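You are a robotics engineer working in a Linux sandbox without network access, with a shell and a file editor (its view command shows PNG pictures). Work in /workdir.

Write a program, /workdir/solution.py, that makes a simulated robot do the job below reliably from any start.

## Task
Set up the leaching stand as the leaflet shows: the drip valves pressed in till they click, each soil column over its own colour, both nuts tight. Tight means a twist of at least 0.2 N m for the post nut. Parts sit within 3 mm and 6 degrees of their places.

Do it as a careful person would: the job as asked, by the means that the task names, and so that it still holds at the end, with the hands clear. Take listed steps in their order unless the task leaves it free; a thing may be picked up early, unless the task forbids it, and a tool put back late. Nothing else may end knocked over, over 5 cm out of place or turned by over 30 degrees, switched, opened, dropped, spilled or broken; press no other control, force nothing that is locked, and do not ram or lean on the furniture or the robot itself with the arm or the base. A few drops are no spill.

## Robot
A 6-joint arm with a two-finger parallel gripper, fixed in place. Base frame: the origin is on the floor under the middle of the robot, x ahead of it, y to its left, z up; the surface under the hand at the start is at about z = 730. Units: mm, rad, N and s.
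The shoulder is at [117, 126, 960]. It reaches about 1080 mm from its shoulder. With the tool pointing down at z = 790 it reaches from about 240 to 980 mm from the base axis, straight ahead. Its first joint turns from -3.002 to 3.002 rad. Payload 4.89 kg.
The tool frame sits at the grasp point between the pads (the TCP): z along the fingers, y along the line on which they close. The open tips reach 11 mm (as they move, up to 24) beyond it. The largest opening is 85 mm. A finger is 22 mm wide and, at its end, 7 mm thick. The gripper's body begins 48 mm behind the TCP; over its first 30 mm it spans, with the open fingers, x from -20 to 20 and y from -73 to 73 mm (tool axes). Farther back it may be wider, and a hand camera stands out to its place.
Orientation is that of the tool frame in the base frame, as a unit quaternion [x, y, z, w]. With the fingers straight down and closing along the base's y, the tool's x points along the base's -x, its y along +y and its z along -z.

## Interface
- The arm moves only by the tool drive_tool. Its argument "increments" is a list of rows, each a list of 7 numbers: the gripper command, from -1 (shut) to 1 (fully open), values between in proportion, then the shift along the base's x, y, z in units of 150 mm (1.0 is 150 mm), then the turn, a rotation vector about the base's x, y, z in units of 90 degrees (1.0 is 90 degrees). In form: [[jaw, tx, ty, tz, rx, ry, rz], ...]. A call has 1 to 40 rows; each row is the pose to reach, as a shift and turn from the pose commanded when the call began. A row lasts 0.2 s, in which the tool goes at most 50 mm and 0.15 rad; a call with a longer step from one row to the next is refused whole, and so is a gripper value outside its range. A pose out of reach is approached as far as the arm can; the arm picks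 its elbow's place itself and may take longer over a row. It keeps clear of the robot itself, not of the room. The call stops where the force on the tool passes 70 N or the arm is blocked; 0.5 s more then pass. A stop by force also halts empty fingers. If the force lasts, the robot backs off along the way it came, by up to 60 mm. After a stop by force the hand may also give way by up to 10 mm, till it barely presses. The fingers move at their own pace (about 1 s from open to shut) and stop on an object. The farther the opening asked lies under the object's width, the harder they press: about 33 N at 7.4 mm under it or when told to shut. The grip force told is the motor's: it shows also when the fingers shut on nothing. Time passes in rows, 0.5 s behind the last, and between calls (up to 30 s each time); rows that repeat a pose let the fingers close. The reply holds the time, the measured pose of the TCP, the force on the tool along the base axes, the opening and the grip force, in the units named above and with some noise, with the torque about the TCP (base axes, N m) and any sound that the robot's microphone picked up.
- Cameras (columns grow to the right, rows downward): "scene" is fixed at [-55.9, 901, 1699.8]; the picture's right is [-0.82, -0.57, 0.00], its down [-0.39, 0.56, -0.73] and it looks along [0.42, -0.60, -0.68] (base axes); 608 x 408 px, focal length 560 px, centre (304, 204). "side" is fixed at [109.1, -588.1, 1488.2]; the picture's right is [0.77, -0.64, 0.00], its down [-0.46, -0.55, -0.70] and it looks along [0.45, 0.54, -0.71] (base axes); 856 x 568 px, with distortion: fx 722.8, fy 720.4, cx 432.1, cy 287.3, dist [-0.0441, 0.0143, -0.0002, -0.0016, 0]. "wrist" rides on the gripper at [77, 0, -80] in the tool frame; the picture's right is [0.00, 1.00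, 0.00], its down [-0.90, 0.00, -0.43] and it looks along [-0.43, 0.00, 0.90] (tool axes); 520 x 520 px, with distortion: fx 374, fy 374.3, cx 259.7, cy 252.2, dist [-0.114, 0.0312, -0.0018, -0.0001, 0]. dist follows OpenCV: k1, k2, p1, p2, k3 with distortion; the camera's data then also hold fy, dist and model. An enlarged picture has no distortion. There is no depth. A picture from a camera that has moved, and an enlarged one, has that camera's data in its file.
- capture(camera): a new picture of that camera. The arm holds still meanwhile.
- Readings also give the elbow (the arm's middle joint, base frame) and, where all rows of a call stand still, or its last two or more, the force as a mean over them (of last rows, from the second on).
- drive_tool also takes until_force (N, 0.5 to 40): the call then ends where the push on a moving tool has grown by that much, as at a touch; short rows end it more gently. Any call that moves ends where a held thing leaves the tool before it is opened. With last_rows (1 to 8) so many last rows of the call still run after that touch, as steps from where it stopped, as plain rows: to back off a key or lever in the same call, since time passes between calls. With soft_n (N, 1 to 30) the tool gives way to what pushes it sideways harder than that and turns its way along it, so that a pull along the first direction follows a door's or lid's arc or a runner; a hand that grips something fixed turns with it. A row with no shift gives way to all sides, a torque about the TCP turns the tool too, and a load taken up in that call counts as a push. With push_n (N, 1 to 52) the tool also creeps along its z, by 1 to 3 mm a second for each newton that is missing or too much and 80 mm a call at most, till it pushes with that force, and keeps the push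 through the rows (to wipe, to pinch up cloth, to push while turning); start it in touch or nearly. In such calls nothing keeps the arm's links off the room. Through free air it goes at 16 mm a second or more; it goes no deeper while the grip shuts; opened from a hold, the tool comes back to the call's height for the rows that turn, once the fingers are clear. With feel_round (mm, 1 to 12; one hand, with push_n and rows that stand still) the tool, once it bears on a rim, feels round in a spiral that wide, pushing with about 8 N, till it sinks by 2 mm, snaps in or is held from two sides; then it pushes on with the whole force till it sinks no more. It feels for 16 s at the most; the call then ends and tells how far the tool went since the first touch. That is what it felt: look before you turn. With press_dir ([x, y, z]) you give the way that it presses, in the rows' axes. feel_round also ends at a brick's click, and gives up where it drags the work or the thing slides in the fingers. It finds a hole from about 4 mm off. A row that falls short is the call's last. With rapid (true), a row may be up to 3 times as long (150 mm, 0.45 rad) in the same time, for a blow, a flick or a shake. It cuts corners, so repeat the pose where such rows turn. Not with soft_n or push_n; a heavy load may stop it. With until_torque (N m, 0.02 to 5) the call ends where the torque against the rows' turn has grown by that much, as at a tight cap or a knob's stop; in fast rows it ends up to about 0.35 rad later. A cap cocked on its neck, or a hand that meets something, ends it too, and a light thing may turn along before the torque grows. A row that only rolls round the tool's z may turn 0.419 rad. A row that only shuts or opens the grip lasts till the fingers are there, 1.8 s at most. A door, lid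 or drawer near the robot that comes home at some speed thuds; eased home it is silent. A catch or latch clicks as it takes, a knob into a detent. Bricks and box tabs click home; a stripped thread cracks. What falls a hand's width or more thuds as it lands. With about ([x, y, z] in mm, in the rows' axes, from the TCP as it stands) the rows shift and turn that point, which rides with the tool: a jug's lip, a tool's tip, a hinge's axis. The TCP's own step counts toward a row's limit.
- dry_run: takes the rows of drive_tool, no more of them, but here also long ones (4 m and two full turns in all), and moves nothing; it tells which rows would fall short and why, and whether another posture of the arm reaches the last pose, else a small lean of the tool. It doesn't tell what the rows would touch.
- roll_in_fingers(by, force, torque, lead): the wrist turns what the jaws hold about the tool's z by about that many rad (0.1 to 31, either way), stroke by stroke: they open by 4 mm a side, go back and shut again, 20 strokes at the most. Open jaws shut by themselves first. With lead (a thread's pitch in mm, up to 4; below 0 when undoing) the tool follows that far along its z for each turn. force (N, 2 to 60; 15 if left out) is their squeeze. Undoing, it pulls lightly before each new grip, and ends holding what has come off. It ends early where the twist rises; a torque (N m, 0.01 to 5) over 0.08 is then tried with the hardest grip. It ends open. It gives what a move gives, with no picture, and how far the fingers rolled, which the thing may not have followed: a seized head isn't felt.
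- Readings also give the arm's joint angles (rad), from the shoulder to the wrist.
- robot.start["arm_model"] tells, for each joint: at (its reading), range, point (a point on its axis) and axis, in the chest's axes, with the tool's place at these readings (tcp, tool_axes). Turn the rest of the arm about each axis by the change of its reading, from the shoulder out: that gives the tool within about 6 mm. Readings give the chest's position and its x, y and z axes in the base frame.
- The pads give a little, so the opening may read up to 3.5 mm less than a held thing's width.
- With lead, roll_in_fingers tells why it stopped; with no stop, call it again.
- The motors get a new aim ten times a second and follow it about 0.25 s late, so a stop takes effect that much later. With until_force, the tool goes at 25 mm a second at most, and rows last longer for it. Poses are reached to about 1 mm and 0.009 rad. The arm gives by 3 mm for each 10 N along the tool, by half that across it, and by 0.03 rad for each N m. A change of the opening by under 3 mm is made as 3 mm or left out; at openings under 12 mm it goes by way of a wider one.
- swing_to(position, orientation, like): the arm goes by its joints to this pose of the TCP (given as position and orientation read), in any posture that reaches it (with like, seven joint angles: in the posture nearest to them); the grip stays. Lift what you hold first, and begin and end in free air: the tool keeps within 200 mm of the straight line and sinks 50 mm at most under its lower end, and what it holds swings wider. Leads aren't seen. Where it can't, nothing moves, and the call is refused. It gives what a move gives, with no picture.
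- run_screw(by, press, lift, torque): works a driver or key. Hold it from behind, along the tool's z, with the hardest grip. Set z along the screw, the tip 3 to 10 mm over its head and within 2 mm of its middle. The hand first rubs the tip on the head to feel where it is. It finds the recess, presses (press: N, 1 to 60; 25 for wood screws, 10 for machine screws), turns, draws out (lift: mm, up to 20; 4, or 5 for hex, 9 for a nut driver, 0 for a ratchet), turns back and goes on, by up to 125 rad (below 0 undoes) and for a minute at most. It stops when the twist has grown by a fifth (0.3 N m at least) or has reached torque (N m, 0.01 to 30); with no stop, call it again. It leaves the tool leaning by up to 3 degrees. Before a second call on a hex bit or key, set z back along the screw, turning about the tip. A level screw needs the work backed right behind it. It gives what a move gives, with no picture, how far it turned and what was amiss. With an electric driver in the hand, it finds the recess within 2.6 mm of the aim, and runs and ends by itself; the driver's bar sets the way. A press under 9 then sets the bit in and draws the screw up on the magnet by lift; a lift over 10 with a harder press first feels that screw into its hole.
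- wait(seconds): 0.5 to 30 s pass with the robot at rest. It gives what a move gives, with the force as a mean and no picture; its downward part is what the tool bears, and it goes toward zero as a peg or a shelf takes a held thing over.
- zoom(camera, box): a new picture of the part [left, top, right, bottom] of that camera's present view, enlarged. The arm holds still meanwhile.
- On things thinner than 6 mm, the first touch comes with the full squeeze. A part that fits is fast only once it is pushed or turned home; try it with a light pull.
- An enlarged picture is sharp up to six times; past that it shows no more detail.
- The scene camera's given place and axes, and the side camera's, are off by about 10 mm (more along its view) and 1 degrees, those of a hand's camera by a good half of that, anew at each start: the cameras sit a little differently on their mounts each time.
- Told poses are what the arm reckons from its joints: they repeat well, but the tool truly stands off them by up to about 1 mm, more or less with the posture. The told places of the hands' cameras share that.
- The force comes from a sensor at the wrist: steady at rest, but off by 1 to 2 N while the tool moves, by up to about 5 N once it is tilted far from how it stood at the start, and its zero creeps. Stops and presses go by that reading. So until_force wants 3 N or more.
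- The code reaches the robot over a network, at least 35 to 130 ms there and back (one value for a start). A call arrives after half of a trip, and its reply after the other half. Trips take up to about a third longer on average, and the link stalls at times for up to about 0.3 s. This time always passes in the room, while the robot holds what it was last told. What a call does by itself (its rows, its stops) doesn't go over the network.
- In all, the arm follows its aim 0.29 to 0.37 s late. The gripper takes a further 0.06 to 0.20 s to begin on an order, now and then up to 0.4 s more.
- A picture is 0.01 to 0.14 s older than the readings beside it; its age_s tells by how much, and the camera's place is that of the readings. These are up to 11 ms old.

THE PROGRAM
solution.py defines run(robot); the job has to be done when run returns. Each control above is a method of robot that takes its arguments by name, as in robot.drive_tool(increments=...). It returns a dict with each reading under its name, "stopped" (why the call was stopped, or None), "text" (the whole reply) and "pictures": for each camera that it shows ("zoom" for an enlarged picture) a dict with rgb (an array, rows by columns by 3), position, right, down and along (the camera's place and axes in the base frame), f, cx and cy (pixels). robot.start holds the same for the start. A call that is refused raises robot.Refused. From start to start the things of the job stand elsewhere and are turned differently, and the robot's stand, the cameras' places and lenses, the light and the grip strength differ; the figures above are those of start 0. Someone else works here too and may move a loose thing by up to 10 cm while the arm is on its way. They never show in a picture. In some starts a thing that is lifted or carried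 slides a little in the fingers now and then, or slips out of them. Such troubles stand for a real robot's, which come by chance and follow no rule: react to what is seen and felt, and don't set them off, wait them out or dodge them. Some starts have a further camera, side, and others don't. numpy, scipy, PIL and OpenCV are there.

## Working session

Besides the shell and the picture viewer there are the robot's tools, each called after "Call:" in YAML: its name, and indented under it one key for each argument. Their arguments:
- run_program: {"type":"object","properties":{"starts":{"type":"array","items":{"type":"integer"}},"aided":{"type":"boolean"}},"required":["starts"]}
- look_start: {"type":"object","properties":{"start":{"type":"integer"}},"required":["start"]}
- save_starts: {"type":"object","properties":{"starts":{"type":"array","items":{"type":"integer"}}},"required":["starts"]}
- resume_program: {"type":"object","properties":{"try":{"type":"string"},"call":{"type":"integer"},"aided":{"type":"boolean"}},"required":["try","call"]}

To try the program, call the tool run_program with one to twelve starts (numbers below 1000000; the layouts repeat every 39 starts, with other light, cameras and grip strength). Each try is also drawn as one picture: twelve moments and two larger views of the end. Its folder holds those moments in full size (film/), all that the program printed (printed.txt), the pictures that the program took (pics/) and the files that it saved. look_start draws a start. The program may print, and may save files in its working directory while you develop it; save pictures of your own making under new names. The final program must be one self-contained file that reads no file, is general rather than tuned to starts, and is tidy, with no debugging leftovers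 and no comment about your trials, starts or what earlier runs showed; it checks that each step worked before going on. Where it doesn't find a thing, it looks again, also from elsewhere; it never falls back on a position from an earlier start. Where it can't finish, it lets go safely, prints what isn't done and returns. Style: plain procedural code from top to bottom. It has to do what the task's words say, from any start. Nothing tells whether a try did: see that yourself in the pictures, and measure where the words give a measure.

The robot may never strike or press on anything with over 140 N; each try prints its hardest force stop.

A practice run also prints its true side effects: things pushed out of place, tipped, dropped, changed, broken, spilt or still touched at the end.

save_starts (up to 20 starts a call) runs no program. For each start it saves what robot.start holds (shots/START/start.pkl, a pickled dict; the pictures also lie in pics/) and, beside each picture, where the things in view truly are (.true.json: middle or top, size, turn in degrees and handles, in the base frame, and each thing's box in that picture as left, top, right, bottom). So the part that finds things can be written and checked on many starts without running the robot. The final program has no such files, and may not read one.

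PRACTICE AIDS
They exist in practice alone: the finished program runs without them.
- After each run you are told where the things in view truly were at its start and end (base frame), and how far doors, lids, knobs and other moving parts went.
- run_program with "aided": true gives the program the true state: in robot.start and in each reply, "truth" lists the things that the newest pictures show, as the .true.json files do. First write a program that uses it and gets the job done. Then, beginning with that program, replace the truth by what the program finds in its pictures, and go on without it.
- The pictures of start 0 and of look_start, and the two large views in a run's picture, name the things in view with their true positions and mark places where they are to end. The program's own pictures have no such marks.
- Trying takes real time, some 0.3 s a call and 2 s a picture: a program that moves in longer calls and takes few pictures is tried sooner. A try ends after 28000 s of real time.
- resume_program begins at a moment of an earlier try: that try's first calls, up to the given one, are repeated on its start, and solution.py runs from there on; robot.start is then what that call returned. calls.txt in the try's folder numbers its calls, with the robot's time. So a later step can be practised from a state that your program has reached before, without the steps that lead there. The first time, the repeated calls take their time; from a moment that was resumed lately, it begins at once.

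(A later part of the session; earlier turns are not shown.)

Call:
run_program:
  starts: [200,201,202,203,204,205,206,207,208,209]

```text
start 200: the program ran to its end; ended at 3184 s after 1382 calls; force stops 0; side effects: none; picture: runs/043_start200/film.png
truly, at the start (base frame, mm): leaching stand middle [709.0, 107.0, 807.0], turned 92.0 degrees; collecting vial middle [551.0, 386.0, 765.0], turned -42.0 degrees; collecting vial middle [539.0, 279.0, 745.0], turned 180.0 degrees; collecting vial middle [629.0, 362.0, 765.0], turned -177.0 degrees; collecting vial middle [770.0, 366.0, 765.0], turned -55.0 degrees; valve bar middle [647.0, 445.0, 751.0], turned -5.0 degrees; guide bar middle [653.0, 514.0, 750.0], turned -5.0 degrees; red soil column middle [659.0, -223.0, 779.0], turned -10.0 degrees; reservoir cup middle [636.0, -128.0, 758.0], turned 147.0 degrees; yellow soil column middle [807.0, -208.0, 772.0], turned -27.0 degrees; reservoir cup middle [507.0, -141.0, 758.0], turned -34.0 degrees; green soil column middle [808.0, -77.0, 772.0], turned 27.0 degrees; reservoir cup middle [511.0, -81.0, 758.0], turned -90.0 degrees; blue soil column middle [620.0, -275.0, 779.0], turned -8.0 degrees; reservoir cup middle [776.0, -278.0, 758.0], turned 104.0 degrees; drip valve middle [561.0, -182.0, 748.0], turned 104.0 degrees
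truly, at the end (base frame, mm): leaching stand middle [708.0, 107.0, 807.0], turned 91.0 degrees; collecting vial middle [707.0, 135.0, 766.0], turned -70.0 degrees; collecting vial middle [706.0, 189.0, 766.0], turned 10.0 degrees; collecting vial middle [708.0, 79.0, 766.0], turned -37.0 degrees; collecting vial middle [710.0, 24.0, 766.0], turned 47.0 degrees; valve bar middle [708.0, 106.0, 808.0], turned 91.0 degrees; guide bar middle [708.0, 106.0, 870.0], turned -89.0 degrees; red soil column middle [710.0, 23.0, 873.0], turned 136.0 degrees; reservoir cup middle [708.0, 133.0, 925.0], turned 59.0 degrees; yellow soil column middle [708.0, 78.0, 873.0], turned 72.0 degrees; reservoir cup middle [707.0, 189.0, 925.0], turned -22.0 degrees; green soil column middle [708.0, 133.0, 873.0], turned 107.0 degrees; reservoir cup middle [710.0, 24.0, 925.0], turned 6.0 degrees; blue soil column middle [706.0, 188.0, 873.0], turned 82.0 degrees; reservoir cup middle [709.0, 79.0, 925.0], turned 15.0 degrees; drip valve middle [709.0, 79.0, 819.0], turned -117.0 degrees
The stand is set up.

start 201: the program ran to its end; ended at 3530 s after 1464 calls; force stops 0; side effects: none; picture: runs/043_start201/film.png
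truly, at the start (base frame, mm): leaching stand middle [578.0, 6.0, 807.0], turned 132.0 degrees; collecting vial middle [466.0, 256.0, 765.0], turned 119.0 degrees; collecting vial middle [606.0, 243.0, 765.0], turned -166.0 degrees; collecting vial middle [643.0, 295.0, 765.0], turned -134.0 degrees; collecting vial middle [537.0, 288.0, 765.0], turned -157.0 degrees; valve bar middle [611.0, 359.0, 751.0], turned -5.0 degrees; guide bar middle [616.0, 429.0, 750.0], turned -5.0 degrees; red soil column middle [460.0, -355.0, 779.0], turned 107.0 degrees; reservoir cup middle [451.0, -148.0, 748.0], turned 7.0 degrees; yellow soil column middle [595.0, -469.0, 742.0], turned 173.0 degrees; reservoir cup middle [419.0, -415.0, 749.0], turned -63.0 degrees; green soil column middle [637.0, -275.0, 779.0], turned -60.0 degrees; reservoir cup middle [789.0, -184.0, 748.0], turned 87.0 degrees; blue soil column middle [635.0, -190.0, 779.0], turned -176.0 degrees; reservoir cup middle [652.0, -431.0, 750.0], turned 16.0 degrees; drip valve middle [528.0, -290.0, 748.0], turned 173.0 degrees
truly, at the end (base frame, mm): leaching stand middle [578.0, 6.0, 807.0], turned 132.0 degrees; collecting vial middle [560.0, 26.0, 766.0], turned -131.0 degrees; collecting vial middle [524.0, 67.0, 766.0], turned 175.0 degrees; collecting vial middle [596.0, -15.0, 766.0], turned -24.0 degrees; collecting vial middle [633.0, -56.0, 766.0], turned -44.0 degrees; valve bar middle [578.0, 5.0, 808.0], turned -48.0 degrees; guide bar middle [578.0, 5.0, 870.0], turned 131.0 degrees; red soil column middle [633.0, -56.0, 873.0], turned -172.0 degrees; reservoir cup middle [524.0, 67.0, 925.0], turned 177.0 degrees; yellow soil column middle [597.0, -16.0, 873.0], turned 46.0 degrees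; reservoir cup middle [560.0, 26.0, 925.0], turned -163.0 degrees; green soil column middle [560.0, 26.0, 873.0], turned 74.0 degrees; reservoir cup middle [596.0, -16.0, 925.0], turned -107.0 degrees; blue soil column middle [524.0, 67.0, 873.0], turned 85.0 degrees; reservoir cup middle [633.0, -57.0, 925.0], turned -105.0 degrees; drip valve middle [523.0, 67.0, 819.0], turned -127.0 degrees
The stand is set up.

start 202: the program ran to its end; ended at 3352 s after 1457 calls; force stops 0; side effects: none; picture: runs/043_start202/film.png
truly, at the start (base frame, mm): leaching stand middle [518.0, 148.0, 807.0], turned 149.0 degrees; collecting vial middle [736.0, 380.0, 745.0], turned -90.0 degrees; collecting vial middle [466.0, 414.0, 765.0], turned -112.0 degrees; collecting vial middle [398.0, 386.0, 765.0], turned -148.0 degrees; collecting vial middle [593.0, 357.0, 765.0], turned -92.0 degrees; valve bar middle [551.0, 497.0, 751.0], turned -5.0 degrees; guide bar middle [557.0, 566.0, 750.0], turned -5.0 degrees; red soil column middle [443.0, -143.0, 779.0], turned -146.0 degrees; reservoir cup middle [590.0, -94.0, 758.0], turned -40.0 degrees; yellow soil column middle [703.0, -244.0, 772.0], turned 104.0 degrees; reservoir cup middle [573.0, -164.0, 758.0], turned 26.0 degrees; green soil column middle [685.0, -92.0, 779.0], turned -79.0 degrees; reservoir cup middle [512.0, 2.0, 747.0], turned -6.0 degrees; blue soil column middle [411.0, -96.0, 779.0], turned 100.0 degrees; reservoir cup middle [580.0, -237.0, 758.0], turned -90.0 degrees; drip valve middle [657.0, -5.0, 740.0], turned 125.0 degrees
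truly, at the end (base frame, mm): leaching stand middle [518.0, 148.0, 807.0], turned 149.0 degrees; collecting vial middle [589.0, 106.0, 766.0], turned 12.0 degrees; collecting vial middle [447.0, 190.0, 766.0], turned -121.0 degrees; collecting vial middle [542.0, 134.0, 766.0], turned 12.0 degrees; collecting vial middle [495.0, 163.0, 766.0], turned -103.0 degrees; valve bar middle [517.0, 149.0, 808.0], turned 149.0 degrees; guide bar middle [518.0, 148.0, 869.0], turned -31.0 degrees; red soil column middle [588.0, 107.0, 873.0], turned 94.0 degrees; reservoir cup middle [494.0, 163.0, 925.0], turned -11.0 degrees; yellow soil column middle [541.0, 134.0, 873.0], turned 144.0 degrees; reservoir cup middle [447.0, 191.0, 925.0], turned -159.0 degrees; green soil column middle [493.0, 163.0, 873.0], turned 140.0 degrees; reservoir cup middle [541.0, 135.0, 925.0], turned -6.0 degrees; blue soil column middle [447.0, 191.0, 873.0], turned 150.0 degrees; reservoir cup middle [589.0, 107.0, 925.0], turned 142.0 degrees; drip valve middle [446.0, 191.0, 819.0], turned 34.0 degrees
The stand is set up.

start 203: the program ran to its end; ended at 2934 s after 1280 calls; force stops 0; side effects: none; picture: runs/043_start203/film.png
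truly, at the start (base frame, mm): leaching stand middle [662.0, -3.0, 807.0], turned -134.0 degrees; collecting vial middle [588.0, 285.0, 765.0], turned 125.0 degrees; collecting vial middle [775.0, 138.0, 745.0], turned -9.0 degrees; collecting vial middle [880.0, 270.0, 744.0], turned 92.0 degrees; collecting vial middle [544.0, 217.0, 765.0], turned 156.0 degrees; valve bar middle [777.0, 316.0, 749.0], turned -2.0 degrees; guide bar middle [696.0, 395.0, 750.0], turned -2.0 degrees; red soil column middle [854.0, -357.0, 772.0], turned 81.0 degrees; reservoir cup middle [615.0, -415.0, 758.0], turned -171.0 degrees; yellow soil column middle [765.0, -213.0, 779.0], turned -159.0 degrees; reservoir cup middle [730.0, -271.0, 758.0], turned -90.0 degrees; green soil column middle [723.0, -189.0, 779.0], turned -177.0 degrees; reservoir cup middle [672.0, -303.0, 758.0], turned 68.0 degrees; blue soil column middle [907.0, -298.0, 742.0], turned 87.0 degrees; reservoir cup middle [730.0, -387.0, 758.0], turned -90.0 degrees; drip valve middle [631.0, -202.0, 748.0], turned -91.0 degrees
truly, at the end (base frame, mm): leaching stand middle [661.0, -2.0, 807.0], turned -134.0 degrees; collecting vial middle [642.0, -22.0, 766.0], turned -139.0 degrees; collecting vial middle [719.0, 56.0, 766.0], turned -170.0 degrees; collecting vial middle [604.0, -61.0, 766.0], turned 32.0 degrees; collecting vial middle [681.0, 17.0, 766.0], turned -69.0 degrees; valve bar middle [662.0, -2.0, 808.0], turned -134.0 degrees; guide bar middle [661.0, -2.0, 869.0], turned -134.0 degrees; red soil column middle [720.0, 57.0, 873.0], turned 106.0 degrees; reservoir cup middle [719.0, 57.0, 925.0], turned 35.0 degrees; yellow soil column middle [681.0, 18.0, 873.0], turned 46.0 degrees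; reservoir cup middle [642.0, -22.0, 925.0], turned -65.0 degrees; green soil column middle [642.0, -21.0, 873.0], turned -151.0 degrees; reservoir cup middle [604.0, -61.0, 925.0], turned -167.0 degrees; blue soil column middle [604.0, -61.0, 873.0], turned -169.0 degrees; reservoir cup middle [681.0, 18.0, 925.0], turned 115.0 degrees; drip valve middle [643.0, -22.0, 819.0], turned 8.0 degrees
The stand is set up.

start 204: the program ran to its end; ended at 2856 s after 1324 calls; force stops 0; side effects: none; picture: runs/043_start204/film.png
truly, at the start (base frame, mm): leaching stand middle [682.0, 46.0, 807.0], turned -42.0 degrees; collecting vial middle [522.0, 303.0, 745.0], turned -89.0 degrees; collecting vial middle [672.0, 303.0, 765.0], turned -92.0 degrees; collecting vial middle [752.0, 211.0, 745.0], turned 0.0 degrees; collecting vial middle [850.0, 258.0, 765.0], turned 46.0 degrees; valve bar middle [709.0, 389.0, 751.0], turned -2.0 degrees; guide bar middle [711.0, 459.0, 750.0], turned -2.0 degrees; red soil column middle [843.0, -72.0, 742.0], turned -5.0 degrees; reservoir cup middle [799.0, -401.0, 749.0], turned -166.0 degrees; yellow soil column middle [609.0, -147.0, 779.0], turned -95.0 degrees; reservoir cup middle [756.0, -206.0, 758.0], turned 56.0 degrees; green soil column middle [680.0, -296.0, 779.0], turned -84.0 degrees; reservoir cup middle [730.0, -279.0, 758.0], turned -90.0 degrees; blue soil column middle [810.0, -222.0, 779.0], turned -90.0 degrees; reservoir cup middle [719.0, -354.0, 758.0], turned -64.0 degrees; drip valve middle [646.0, -189.0, 748.0], turned 14.0 degrees
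truly, at the end (base frame, mm): leaching stand middle [682.0, 46.0, 807.0], turned -42.0 degrees; collecting vial middle [620.0, 102.0, 766.0], turned -92.0 degrees; collecting vial middle [702.0, 28.0, 766.0], turned 107.0 degrees; collecting vial middle [743.0, -9.0, 766.0], turned 0.0 degrees; collecting vial middle [662.0, 65.0, 766.0], turned -126.0 degrees; valve bar middle [682.0, 47.0, 808.0], turned -42.0 degrees; guide bar middle [682.0, 46.0, 870.0], turned 138.0 degrees; red soil column middle [620.0, 101.0, 873.0], turned -147.0 degrees; reservoir cup middle [744.0, -8.0, 925.0], turned -127.0 degrees; yellow soil column middle [662.0, 65.0, 873.0], turned -137.0 degrees; reservoir cup middle [662.0, 65.0, 925.0], turned -156.0 degrees; green soil column middle [703.0, 28.0, 873.0], turned -126.0 degrees; reservoir cup middle [703.0, 28.0, 925.0], turned -122.0 degrees; blue soil column middle [743.0, -8.0, 873.0], turned 49.0 degrees; reservoir cup middle [621.0, 101.0, 925.0], turned 84.0 degrees; drip valve middle [743.0, -8.0, 819.0], turned 64.0 degrees
The stand is set up.

start 205: the program ran to its end; ended at 2789 s after 1243 calls; force stops 0; side effects: none; picture: runs/043_start205/film.png
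truly, at the start (base frame, mm): leaching stand middle [566.0, 19.0, 807.0], turned -40.0 degrees; collecting vial middle [417.0, 219.0, 765.0], turned 15.0 degrees; collecting vial middle [589.0, 253.0, 765.0], turned 50.0 degrees; collecting vial middle [444.0, 269.0, 765.0], turned 22.0 degrees; collecting vial middle [646.0, 207.0, 765.0], turned -96.0 degrees; valve bar middle [547.0, 321.0, 751.0], turned -9.0 degrees; guide bar middle [558.0, 390.0, 750.0], turned -9.0 degrees; red soil column middle [607.0, -383.0, 779.0], turned -116.0 degrees; reservoir cup middle [612.0, -172.0, 758.0], turned -146.0 degrees; yellow soil column middle [473.0, -360.0, 779.0], turned 93.0 degrees; reservoir cup middle [429.0, -248.0, 758.0], turned 10.0 degrees; green soil column middle [631.0, -240.0, 779.0], turned 169.0 degrees; reservoir cup middle [579.0, -318.0, 758.0], turned -89.0 degrees; blue soil column middle [693.0, -308.0, 779.0], turned -45.0 degrees; reservoir cup middle [554.0, -386.0, 758.0], turned 59.0 degrees; drip valve middle [495.0, -406.0, 748.0], turned 7.0 degrees
truly, at the end (base frame, mm): leaching stand middle [566.0, 20.0, 807.0], turned -40.0 degrees; collecting vial middle [587.0, 2.0, 766.0], turned 135.0 degrees; collecting vial middle [503.0, 72.0, 766.0], turned 30.0 degrees; collecting vial middle [545.0, 37.0, 766.0], turned 142.0 degrees; collecting vial middle [629.0, -34.0, 766.0], turned 23.0 degrees; valve bar middle [566.0, 19.0, 808.0], turned -40.0 degrees; guide bar middle [566.0, 20.0, 869.0], turned -40.0 degrees; red soil column middle [504.0, 73.0, 873.0], turned -156.0 degrees; reservoir cup middle [504.0, 72.0, 925.0], turned 174.0 degrees; yellow soil column middle [546.0, 37.0, 873.0], turned 53.0 degrees; reservoir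 cup middle [588.0, 2.0, 925.0], turned -30.0 degrees; green soil column middle [587.0, 2.0, 873.0], turned 129.0 degrees; reservoir cup middle [630.0, -34.0, 925.0], turned -139.0 degrees; blue soil column middle [630.0, -34.0, 873.0], turned -95.0 degrees; reservoir cup middle [546.0, 37.0, 925.0], turned 19.0 degrees; drip valve middle [629.0, -34.0, 819.0], turned 65.0 degrees
The stand is set up.

start 206: the program ran to its end; ended at 3074 s after 1339 calls; force stops 1, the hardest at 70 N; side effects: none; picture: runs/043_start206/film.png
truly, at the start (base frame, mm): leaching stand middle [622.0, 138.0, 807.0], turned 120.0 degrees; collecting vial middle [551.0, 297.0, 754.0], turned 0.0 degrees; collecting vial middle [622.0, 303.0, 745.0], turned 1.0 degrees; collecting vial middle [702.0, 365.0, 765.0], turned 92.0 degrees; collecting vial middle [738.0, 451.0, 765.0], turned -82.0 degrees; valve bar middle [633.0, 483.0, 751.0], turned 10.0 degrees; guide bar middle [621.0, 552.0, 750.0], turned 10.0 degrees; red soil column middle [773.0, -43.0, 779.0], turned 15.0 degrees; reservoir cup middle [510.0, -63.0, 758.0], turned 91.0 degrees; yellow soil column middle [708.0, -181.0, 779.0], turned -142.0 degrees; reservoir cup middle [810.0, -117.0, 750.0], turned 169.0 degrees; green soil column middle [561.0, -45.0, 779.0], turned -133.0 degrees; reservoir cup middle [517.0, -253.0, 758.0], turned 124.0 degrees; blue soil column middle [760.0, -123.0, 779.0], turned -90.0 degrees; reservoir cup middle [677.0, -301.0, 749.0], turned 159.0 degrees; drip valve middle [659.0, -79.0, 748.0], turned -73.0 degrees
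truly, at the end (base frame, mm): leaching stand middle [622.0, 138.0, 807.0], turned 120.0 degrees; collecting vial middle [663.0, 67.0, 766.0], turned 120.0 degrees; collecting vial middle [581.0, 209.0, 766.0], turned -113.0 degrees; collecting vial middle [636.0, 114.0, 766.0], turned 173.0 degrees; collecting vial middle [608.0, 162.0, 766.0], turned -1.0 degrees; valve bar middle [623.0, 138.0, 808.0], turned 120.0 degrees; guide bar middle [623.0, 138.0, 870.0], turned 120.0 degrees; red soil column middle [664.0, 66.0, 873.0], turned 155.0 degrees; reservoir cup middle [665.0, 67.0, 925.0], turned -128.0 degrees; yellow soil column middle [636.0, 115.0, 873.0], turned 179.0 degrees; reservoir cup middle [609.0, 162.0, 925.0], turned -51.0 degrees; green soil column middle [609.0, 162.0, 873.0], turned 7.0 degrees; reservoir cup middle [637.0, 115.0, 925.0], turned -96.0 degrees; blue soil column middle [582.0, 209.0, 873.0], turned 51.0 degrees; reservoir cup middle [582.0, 209.0, 925.0], turned 34.0 degrees; drip valve middle [637.0, 114.0, 819.0], turned 24.0 degrees
The stand is set up.

start 207: the program ran to its end; ended at 2807 s after 1223 calls; force stops 0; side effects: none; picture: runs/043_start207/film.png
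truly, at the start (base frame, mm): leaching stand middle [648.0, 111.0, 807.0], turned 85.0 degrees; collecting vial middle [579.0, 335.0, 765.0], turned 166.0 degrees; collecting vial middle [718.0, 356.0, 765.0], turned -15.0 degrees; collecting vial middle [565.0, 392.0, 765.0], turned -144.0 degrees; collecting vial middle [658.0, 361.0, 765.0], turned -143.0 degrees; valve bar middle [677.0, 453.0, 751.0], turned 0.0 degrees; guide bar middle [677.0, 523.0, 750.0], turned 0.0 degrees; red soil column middle [604.0, -75.0, 772.0], turned -158.0 degrees; reservoir cup middle [716.0, -99.0, 758.0], turned -138.0 degrees; yellow soil column middle [656.0, -375.0, 742.0], turned -13.0 degrees; reservoir cup middle [792.0, -353.0, 748.0], turned -174.0 degrees; green soil column middle [572.0, -149.0, 779.0], turned 97.0 degrees; reservoir cup middle [601.0, -310.0, 758.0], turned 161.0 degrees; blue soil column middle [782.0, -176.0, 779.0], turned -99.0 degrees; reservoir cup middle [743.0, -241.0, 758.0], turned -169.0 degrees; drip valve middle [890.0, -96.0, 740.0], turned 5.0 degrees
truly, at the end (base frame, mm): leaching stand middle [648.0, 111.0, 807.0], turned 85.0 degrees; collecting vial middle [651.0, 138.0, 766.0], turned -19.0 degrees; collecting vial middle [641.0, 29.0, 766.0], turned 100.0 degrees; collecting vial middle [646.0, 83.0, 766.0], turned -118.0 degrees; collecting vial middle [655.0, 193.0, 766.0], turned 101.0 degrees; valve bar middle [648.0, 111.0, 808.0], turned -95.0 degrees; guide bar middle [648.0, 111.0, 869.0], turned -95.0 degrees; red soil column middle [641.0, 28.0, 873.0], turned 37.0 degrees; reservoir cup middle [651.0, 139.0, 925.0], turned -43.0 degrees; yellow soil column middle [646.0, 83.0, 873.0], turned -26.0 degrees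; reservoir cup middle [654.0, 193.0, 925.0], turned -92.0 degrees; green soil column middle [651.0, 138.0, 873.0], turned -157.0 degrees; reservoir cup middle [645.0, 83.0, 925.0], turned 75.0 degrees; blue soil column middle [654.0, 193.0, 873.0], turned 4.0 degrees; reservoir cup middle [641.0, 29.0, 925.0], turned 106.0 degrees; drip valve middle [641.0, 29.0, 819.0], turned -180.0 degrees
The stand is set up.

start 208: the program ran to its end; ended at 2602 s after 1191 calls; force stops 0; side effects: none; picture: runs/043_start208/film.png
truly, at the start (base frame, mm): leaching stand middle [616.0, -13.0, 807.0], turned 25.0 degrees; collecting vial middle [478.0, 145.0, 745.0], turned 178.0 degrees; collecting vial middle [513.0, 237.0, 765.0], turned -150.0 degrees; collecting vial middle [596.0, 186.0, 765.0], turned 180.0 degrees; collecting vial middle [657.0, 224.0, 765.0], turned 131.0 degrees; valve bar middle [592.0, 322.0, 751.0], turned -2.0 degrees; guide bar middle [595.0, 392.0, 750.0], turned -2.0 degrees; red soil column middle [625.0, -271.0, 779.0], turned 28.0 degrees; reservoir cup middle [489.0, -217.0, 758.0], turned -161.0 degrees; yellow soil column middle [514.0, -420.0, 779.0], turned 53.0 degrees; reservoir cup middle [730.0, -204.0, 758.0], turned 66.0 degrees; green soil column middle [458.0, -418.0, 779.0], turned 3.0 degrees; reservoir cup middle [610.0, -344.0, 758.0], turned 56.0 degrees; blue soil column middle [582.0, -483.0, 742.0], turned 28.0 degrees; reservoir cup middle [733.0, -315.0, 758.0], turned 128.0 degrees; drip valve middle [458.0, -289.0, 748.0], turned 157.0 degrees
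truly, at the end (base frame, mm): leaching stand middle [615.0, -13.0, 807.0], turned 25.0 degrees; collecting vial middle [541.0, -47.0, 766.0], turned 77.0 degrees; collecting vial middle [640.0, -1.0, 766.0], turned -65.0 degrees; collecting vial middle [690.0, 23.0, 766.0], turned 45.0 degrees; collecting vial middle [590.0, -24.0, 766.0], turned -93.0 degrees; valve bar middle [615.0, -13.0, 808.0], turned 25.0 degrees; guide bar middle [615.0, -13.0, 870.0], turned -155.0 degrees; red soil column middle [541.0, -48.0, 873.0], turned 32.0 degrees; reservoir cup middle [591.0, -24.0, 925.0], turned 34.0 degrees; yellow soil column middle [590.0, -24.0, 873.0], turned -122.0 degrees; reservoir cup middle [640.0, -1.0, 925.0], turned 60.0 degrees; green soil column middle [640.0, -1.0, 873.0], turned 9.0 degrees; reservoir cup middle [540.0, -48.0, 925.0], turned -109.0 degrees; blue soil column middle [690.0, 23.0, 873.0], turned 61.0 degrees; reservoir cup middle [690.0, 23.0, 925.0], turned 143.0 degrees; drip valve middle [590.0, -24.0, 819.0], turned 155.0 degrees
The stand is set up.

start 209: the program ran to its end; ended at 2678 s after 1247 calls; force stops 0; side effects: none; picture: runs/043_start209/film.png
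truly, at the start (base frame, mm): leaching stand middle [693.0, 112.0, 807.0], turned -6.0 degrees; collecting vial middle [595.0, 340.0, 765.0], turned 46.0 degrees; collecting vial middle [800.0, 328.0, 765.0], turned -115.0 degrees; collecting vial middle [665.0, 358.0, 765.0], turned -3.0 degrees; collecting vial middle [656.0, 222.0, 745.0], turned -178.0 degrees; valve bar middle [696.0, 406.0, 751.0], turned 0.0 degrees; guide bar middle [696.0, 476.0, 750.0], turned 0.0 degrees; red soil column middle [858.0, -212.0, 772.0], turned -39.0 degrees; reservoir cup middle [526.0, -211.0, 749.0], turned 156.0 degrees; yellow soil column middle [599.0, -277.0, 779.0], turned 123.0 degrees; reservoir cup middle [723.0, -232.0, 758.0], turned -93.0 degrees; green soil column middle [757.0, -122.0, 772.0], turned -80.0 degrees; reservoir cup middle [735.0, -295.0, 758.0], turned 161.0 degrees; blue soil column middle [855.0, -134.0, 772.0], turned -37.0 degrees; reservoir cup middle [719.0, -368.0, 758.0], turned -126.0 degrees; drip valve middle [557.0, -159.0, 748.0], turned 8.0 degrees
truly, at the end (base frame, mm): leaching stand middle [693.0, 113.0, 807.0], turned -6.0 degrees; collecting vial middle [720.0, 109.0, 766.0], turned 179.0 degrees; collecting vial middle [666.0, 116.0, 766.0], turned 19.0 degrees; collecting vial middle [775.0, 104.0, 766.0], turned 140.0 degrees; collecting vial middle [611.0, 122.0, 766.0], turned 53.0 degrees; valve bar middle [692.0, 112.0, 808.0], turned -6.0 degrees; guide bar middle [693.0, 113.0, 870.0], turned 174.0 degrees; red soil column middle [611.0, 121.0, 873.0], turned 84.0 degrees; reservoir cup middle [775.0, 103.0, 925.0], turned 108.0 degrees; yellow soil column middle [665.0, 116.0, 873.0], turned 36.0 degrees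; reservoir cup middle [666.0, 116.0, 925.0], turned 30.0 degrees; green soil column middle [720.0, 109.0, 873.0], turned 14.0 degrees; reservoir cup middle [721.0, 109.0, 925.0], turned -74.0 degrees; blue soil column middle [775.0, 103.0, 873.0], turned 86.0 degrees; reservoir cup middle [611.0, 121.0, 925.0], turned -22.0 degrees; drip valve middle [610.0, 121.0, 819.0], turned -82.0 degrees
The stand is set up.
```

```bash
cd /workdir; ls runs/043_start200 | head; ls runs/043_start200/film; head -5 runs/043_start200/calls.txt | cut -c1-300; grep -n roll_in runs/043_start200/calls.txt | cut -c1-300; cat runs/043_start200/printed.txt | cut -c1-300 | head
```

```text
calls.txt
film
film.png
pics
printed.txt
solution.py
00_0s.png
01_70s.png
02_119s.png
03_280s.png
04_543s.png
05_747s.png
06_1025s.png
07_1307s.png
08_1810s.png
09_2541s.png
10_2824s.png
11_3184s.png
1 2.9 s drive_tool
2 4.0 s drive_tool
3 4.1 s zoom
4 6.1 s drive_tool
5 7.3 s drive_tool
939:939 2119.8 s roll_in_fingers
940:940 2193.7 s roll_in_fingers
986:986 2340.6 s roll_in_fingers
987:987 2413.5 s roll_in_fingers
The stand is set up.
```

View /workdir/runs/043_start206/film.png

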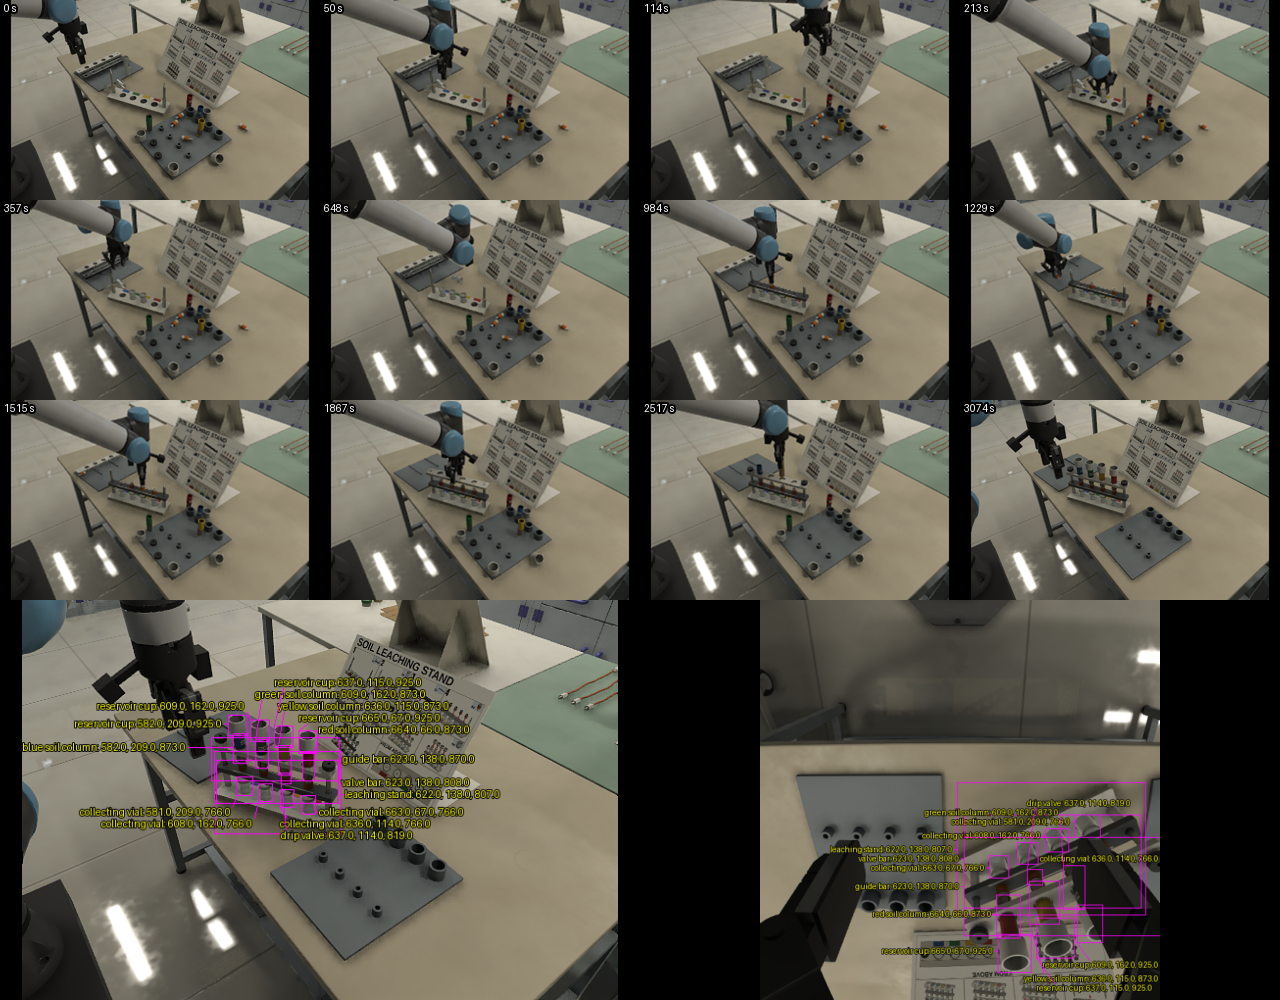

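```bash
cd /workdir; cat > tmp/chk.py <<'E'
import numpy as np,glob,cv2,os
D={200:((708,107,91),[(707,135),(706,189),(708,79),(710,24)],[(710,23),(708,78),(708,133),(706,188)],[(708,133),(707,189),(710,24),(709,79)],[(708,106),(708,106)]),
201:((578,6,132),[(560,26),(524,67),(596,-15),(633,-56)],[(633,-56),(597,-16),(560,26),(524,67)],[(524,67),(560,26),(596,-16),(633,-57)],[(578,5),(578,5)]),
202:((518,148,149),[(589,106),(447,190),(542,134),(495,163)],[(588,107),(541,134),(493,163),(447,191)],[(494,163),(447,191),(541,135),(589,107)],[(517,149),(518,148)]),
203:((661,-2,-134),[(642,-22),(719,56),(604,-61),(681,17)],[(720,57),(681,18),(642,-21),(604,-61)],[(719,57),(642,-22),(604,-61),(681,18)],[(662,-2),(661,-2)]),
204:((682,46,-42),[(620,102),(702,28),(743,-9),(662,65)],[(620,101),(662,65),(703,28),(743,-8)],[(744,-8),(662,65),(703,28),(621,101)],[(682,47),(682,46)]),
205:((566,20,-40),[(587,2),(503,72),(545,37),(629,-34)],[(504,73),(546,37),(587,2),(630,-34)],[(504,72),(588,2),(630,-34),(546,37)],[(566,19),(566,20)]),
206:((622,138,120),[(663,67),(581,209),(636,114),(608,162)],[(664,66),(636,115),(609,162),(582,209)],[(665,67),(609,162),(637,115),(582,209)],[(623,138),(623,138)]),
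207:((648,111,85),[(651,138),(641,29),(646,83),(655,193)],[(641,28),(646,83),(651,138),(654,193)],[(651,139),(654,193),(645,83),(641,29)],[(648,111),(648,111)]),
208:((615,-13,25),[(541,-47),(640,-1),(690,23),(590,-24)],[(541,-48),(590,-24),(640,-1),(690,23)],[(591,-24),(640,-1),(540,-48),(690,23)],[(615,-13),(615,-13)]),
209:((693,113,-6),[(720,109),(666,116),(775,104),(611,122)],[(611,121),(665,116),(720,109),(775,103)],[(775,103),(666,116),(721,109),(611,121)],[(692,112),(693,113)])}
for s,((x,y,a),v,c,u,b) in D.items():
    S=np.array([x,y])+np.outer([-82.5,-27.5,27.5,82.5],[np.cos(np.radians(a)),np.sin(np.radians(a))])
    f=lambda P:np.linalg.norm(np.array(P)[:,None]-S,axis=2).min(0).max()
    print(s,'vials %.1f columns(own colour) %.1f cups %.1f bars %.1f'%(f(v),np.linalg.norm(np.array(c)-S,axis=1).max(),f(u),np.linalg.norm(np.array(b)-(x,y),axis=1).max()))
for name,ss in (('end_a',range(200,205)),('end_b',range(205,210))):
    rows=[]
    for s in ss:
        P=sorted(glob.glob(f'runs/043_start{s}/pics/*zoom*.png')+glob.glob(f'runs/043_start{s}/pics/*zoom*.jpg'),key=lambda p:int(os.path.basename(p).split('_')[0]))
        print(s,len(P),P[-1])
        rows.append(np.hstack([cv2.resize(cv2.imread(p),(400,400),interpolation=cv2.INTER_AREA) for p in P[-4:]]))
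    cv2.imwrite(f'pics/{name}.png',np.vstack(rows))
E
python tmp/chk.py; for s in 200 201 202 203 204 205 206 207 208 209; do echo $s $(wc -l < runs/043_start$s/calls.txt) $(awk 'NF>4' runs/043_start$s/calls.txt | head -3); done
```

```text
200 vials 0.8 columns(own colour) 1.6 cups 1.6 bars 1.0
201 vials 1.2 columns(own colour) 1.7 cups 1.7 bars 1.0
202 vials 1.0 columns(own colour) 1.7 cups 1.5 bars 1.4
203 vials 1.5 columns(own colour) 1.7 cups 0.9 bars 1.0
204 vials 1.1 columns(own colour) 1.2 cups 1.4 bars 1.0
205 vials 1.0 columns(own colour) 1.3 cups 1.6 bars 1.0
206 vials 0.5 columns(own colour) 1.3 cups 1.8 bars 1.0
207 vials 0.7 columns(own colour) 1.2 cups 1.2 bars 0.0
208 vials 1.2 columns(own colour) 1.2 cups 1.2 bars 0.0
209 vials 1.2 columns(own colour) 1.4 cups 1.4 bars 1.4
200 276 runs/043_start200/pics/1456_zoom.png
201 292 runs/043_start201/pics/1537_zoom.png
202 287 runs/043_start202/pics/1527_zoom.png
203 252 runs/043_start203/pics/1348_zoom.png
204 265 runs/043_start204/pics/1393_zoom.png
205 244 runs/043_start205/pics/1312_zoom.png
206 261 runs/043_start206/pics/1407_zoom.png
207 244 runs/043_start207/pics/1292_zoom.png
208 243 runs/043_start208/pics/1259_zoom.png
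209 248 runs/043_start209/pics/1316_zoom.png
200 1382
201 1464
202 1457
203 1280
204 1324
205 1243
206 1339
207 1223
208 1191
209 1247
```

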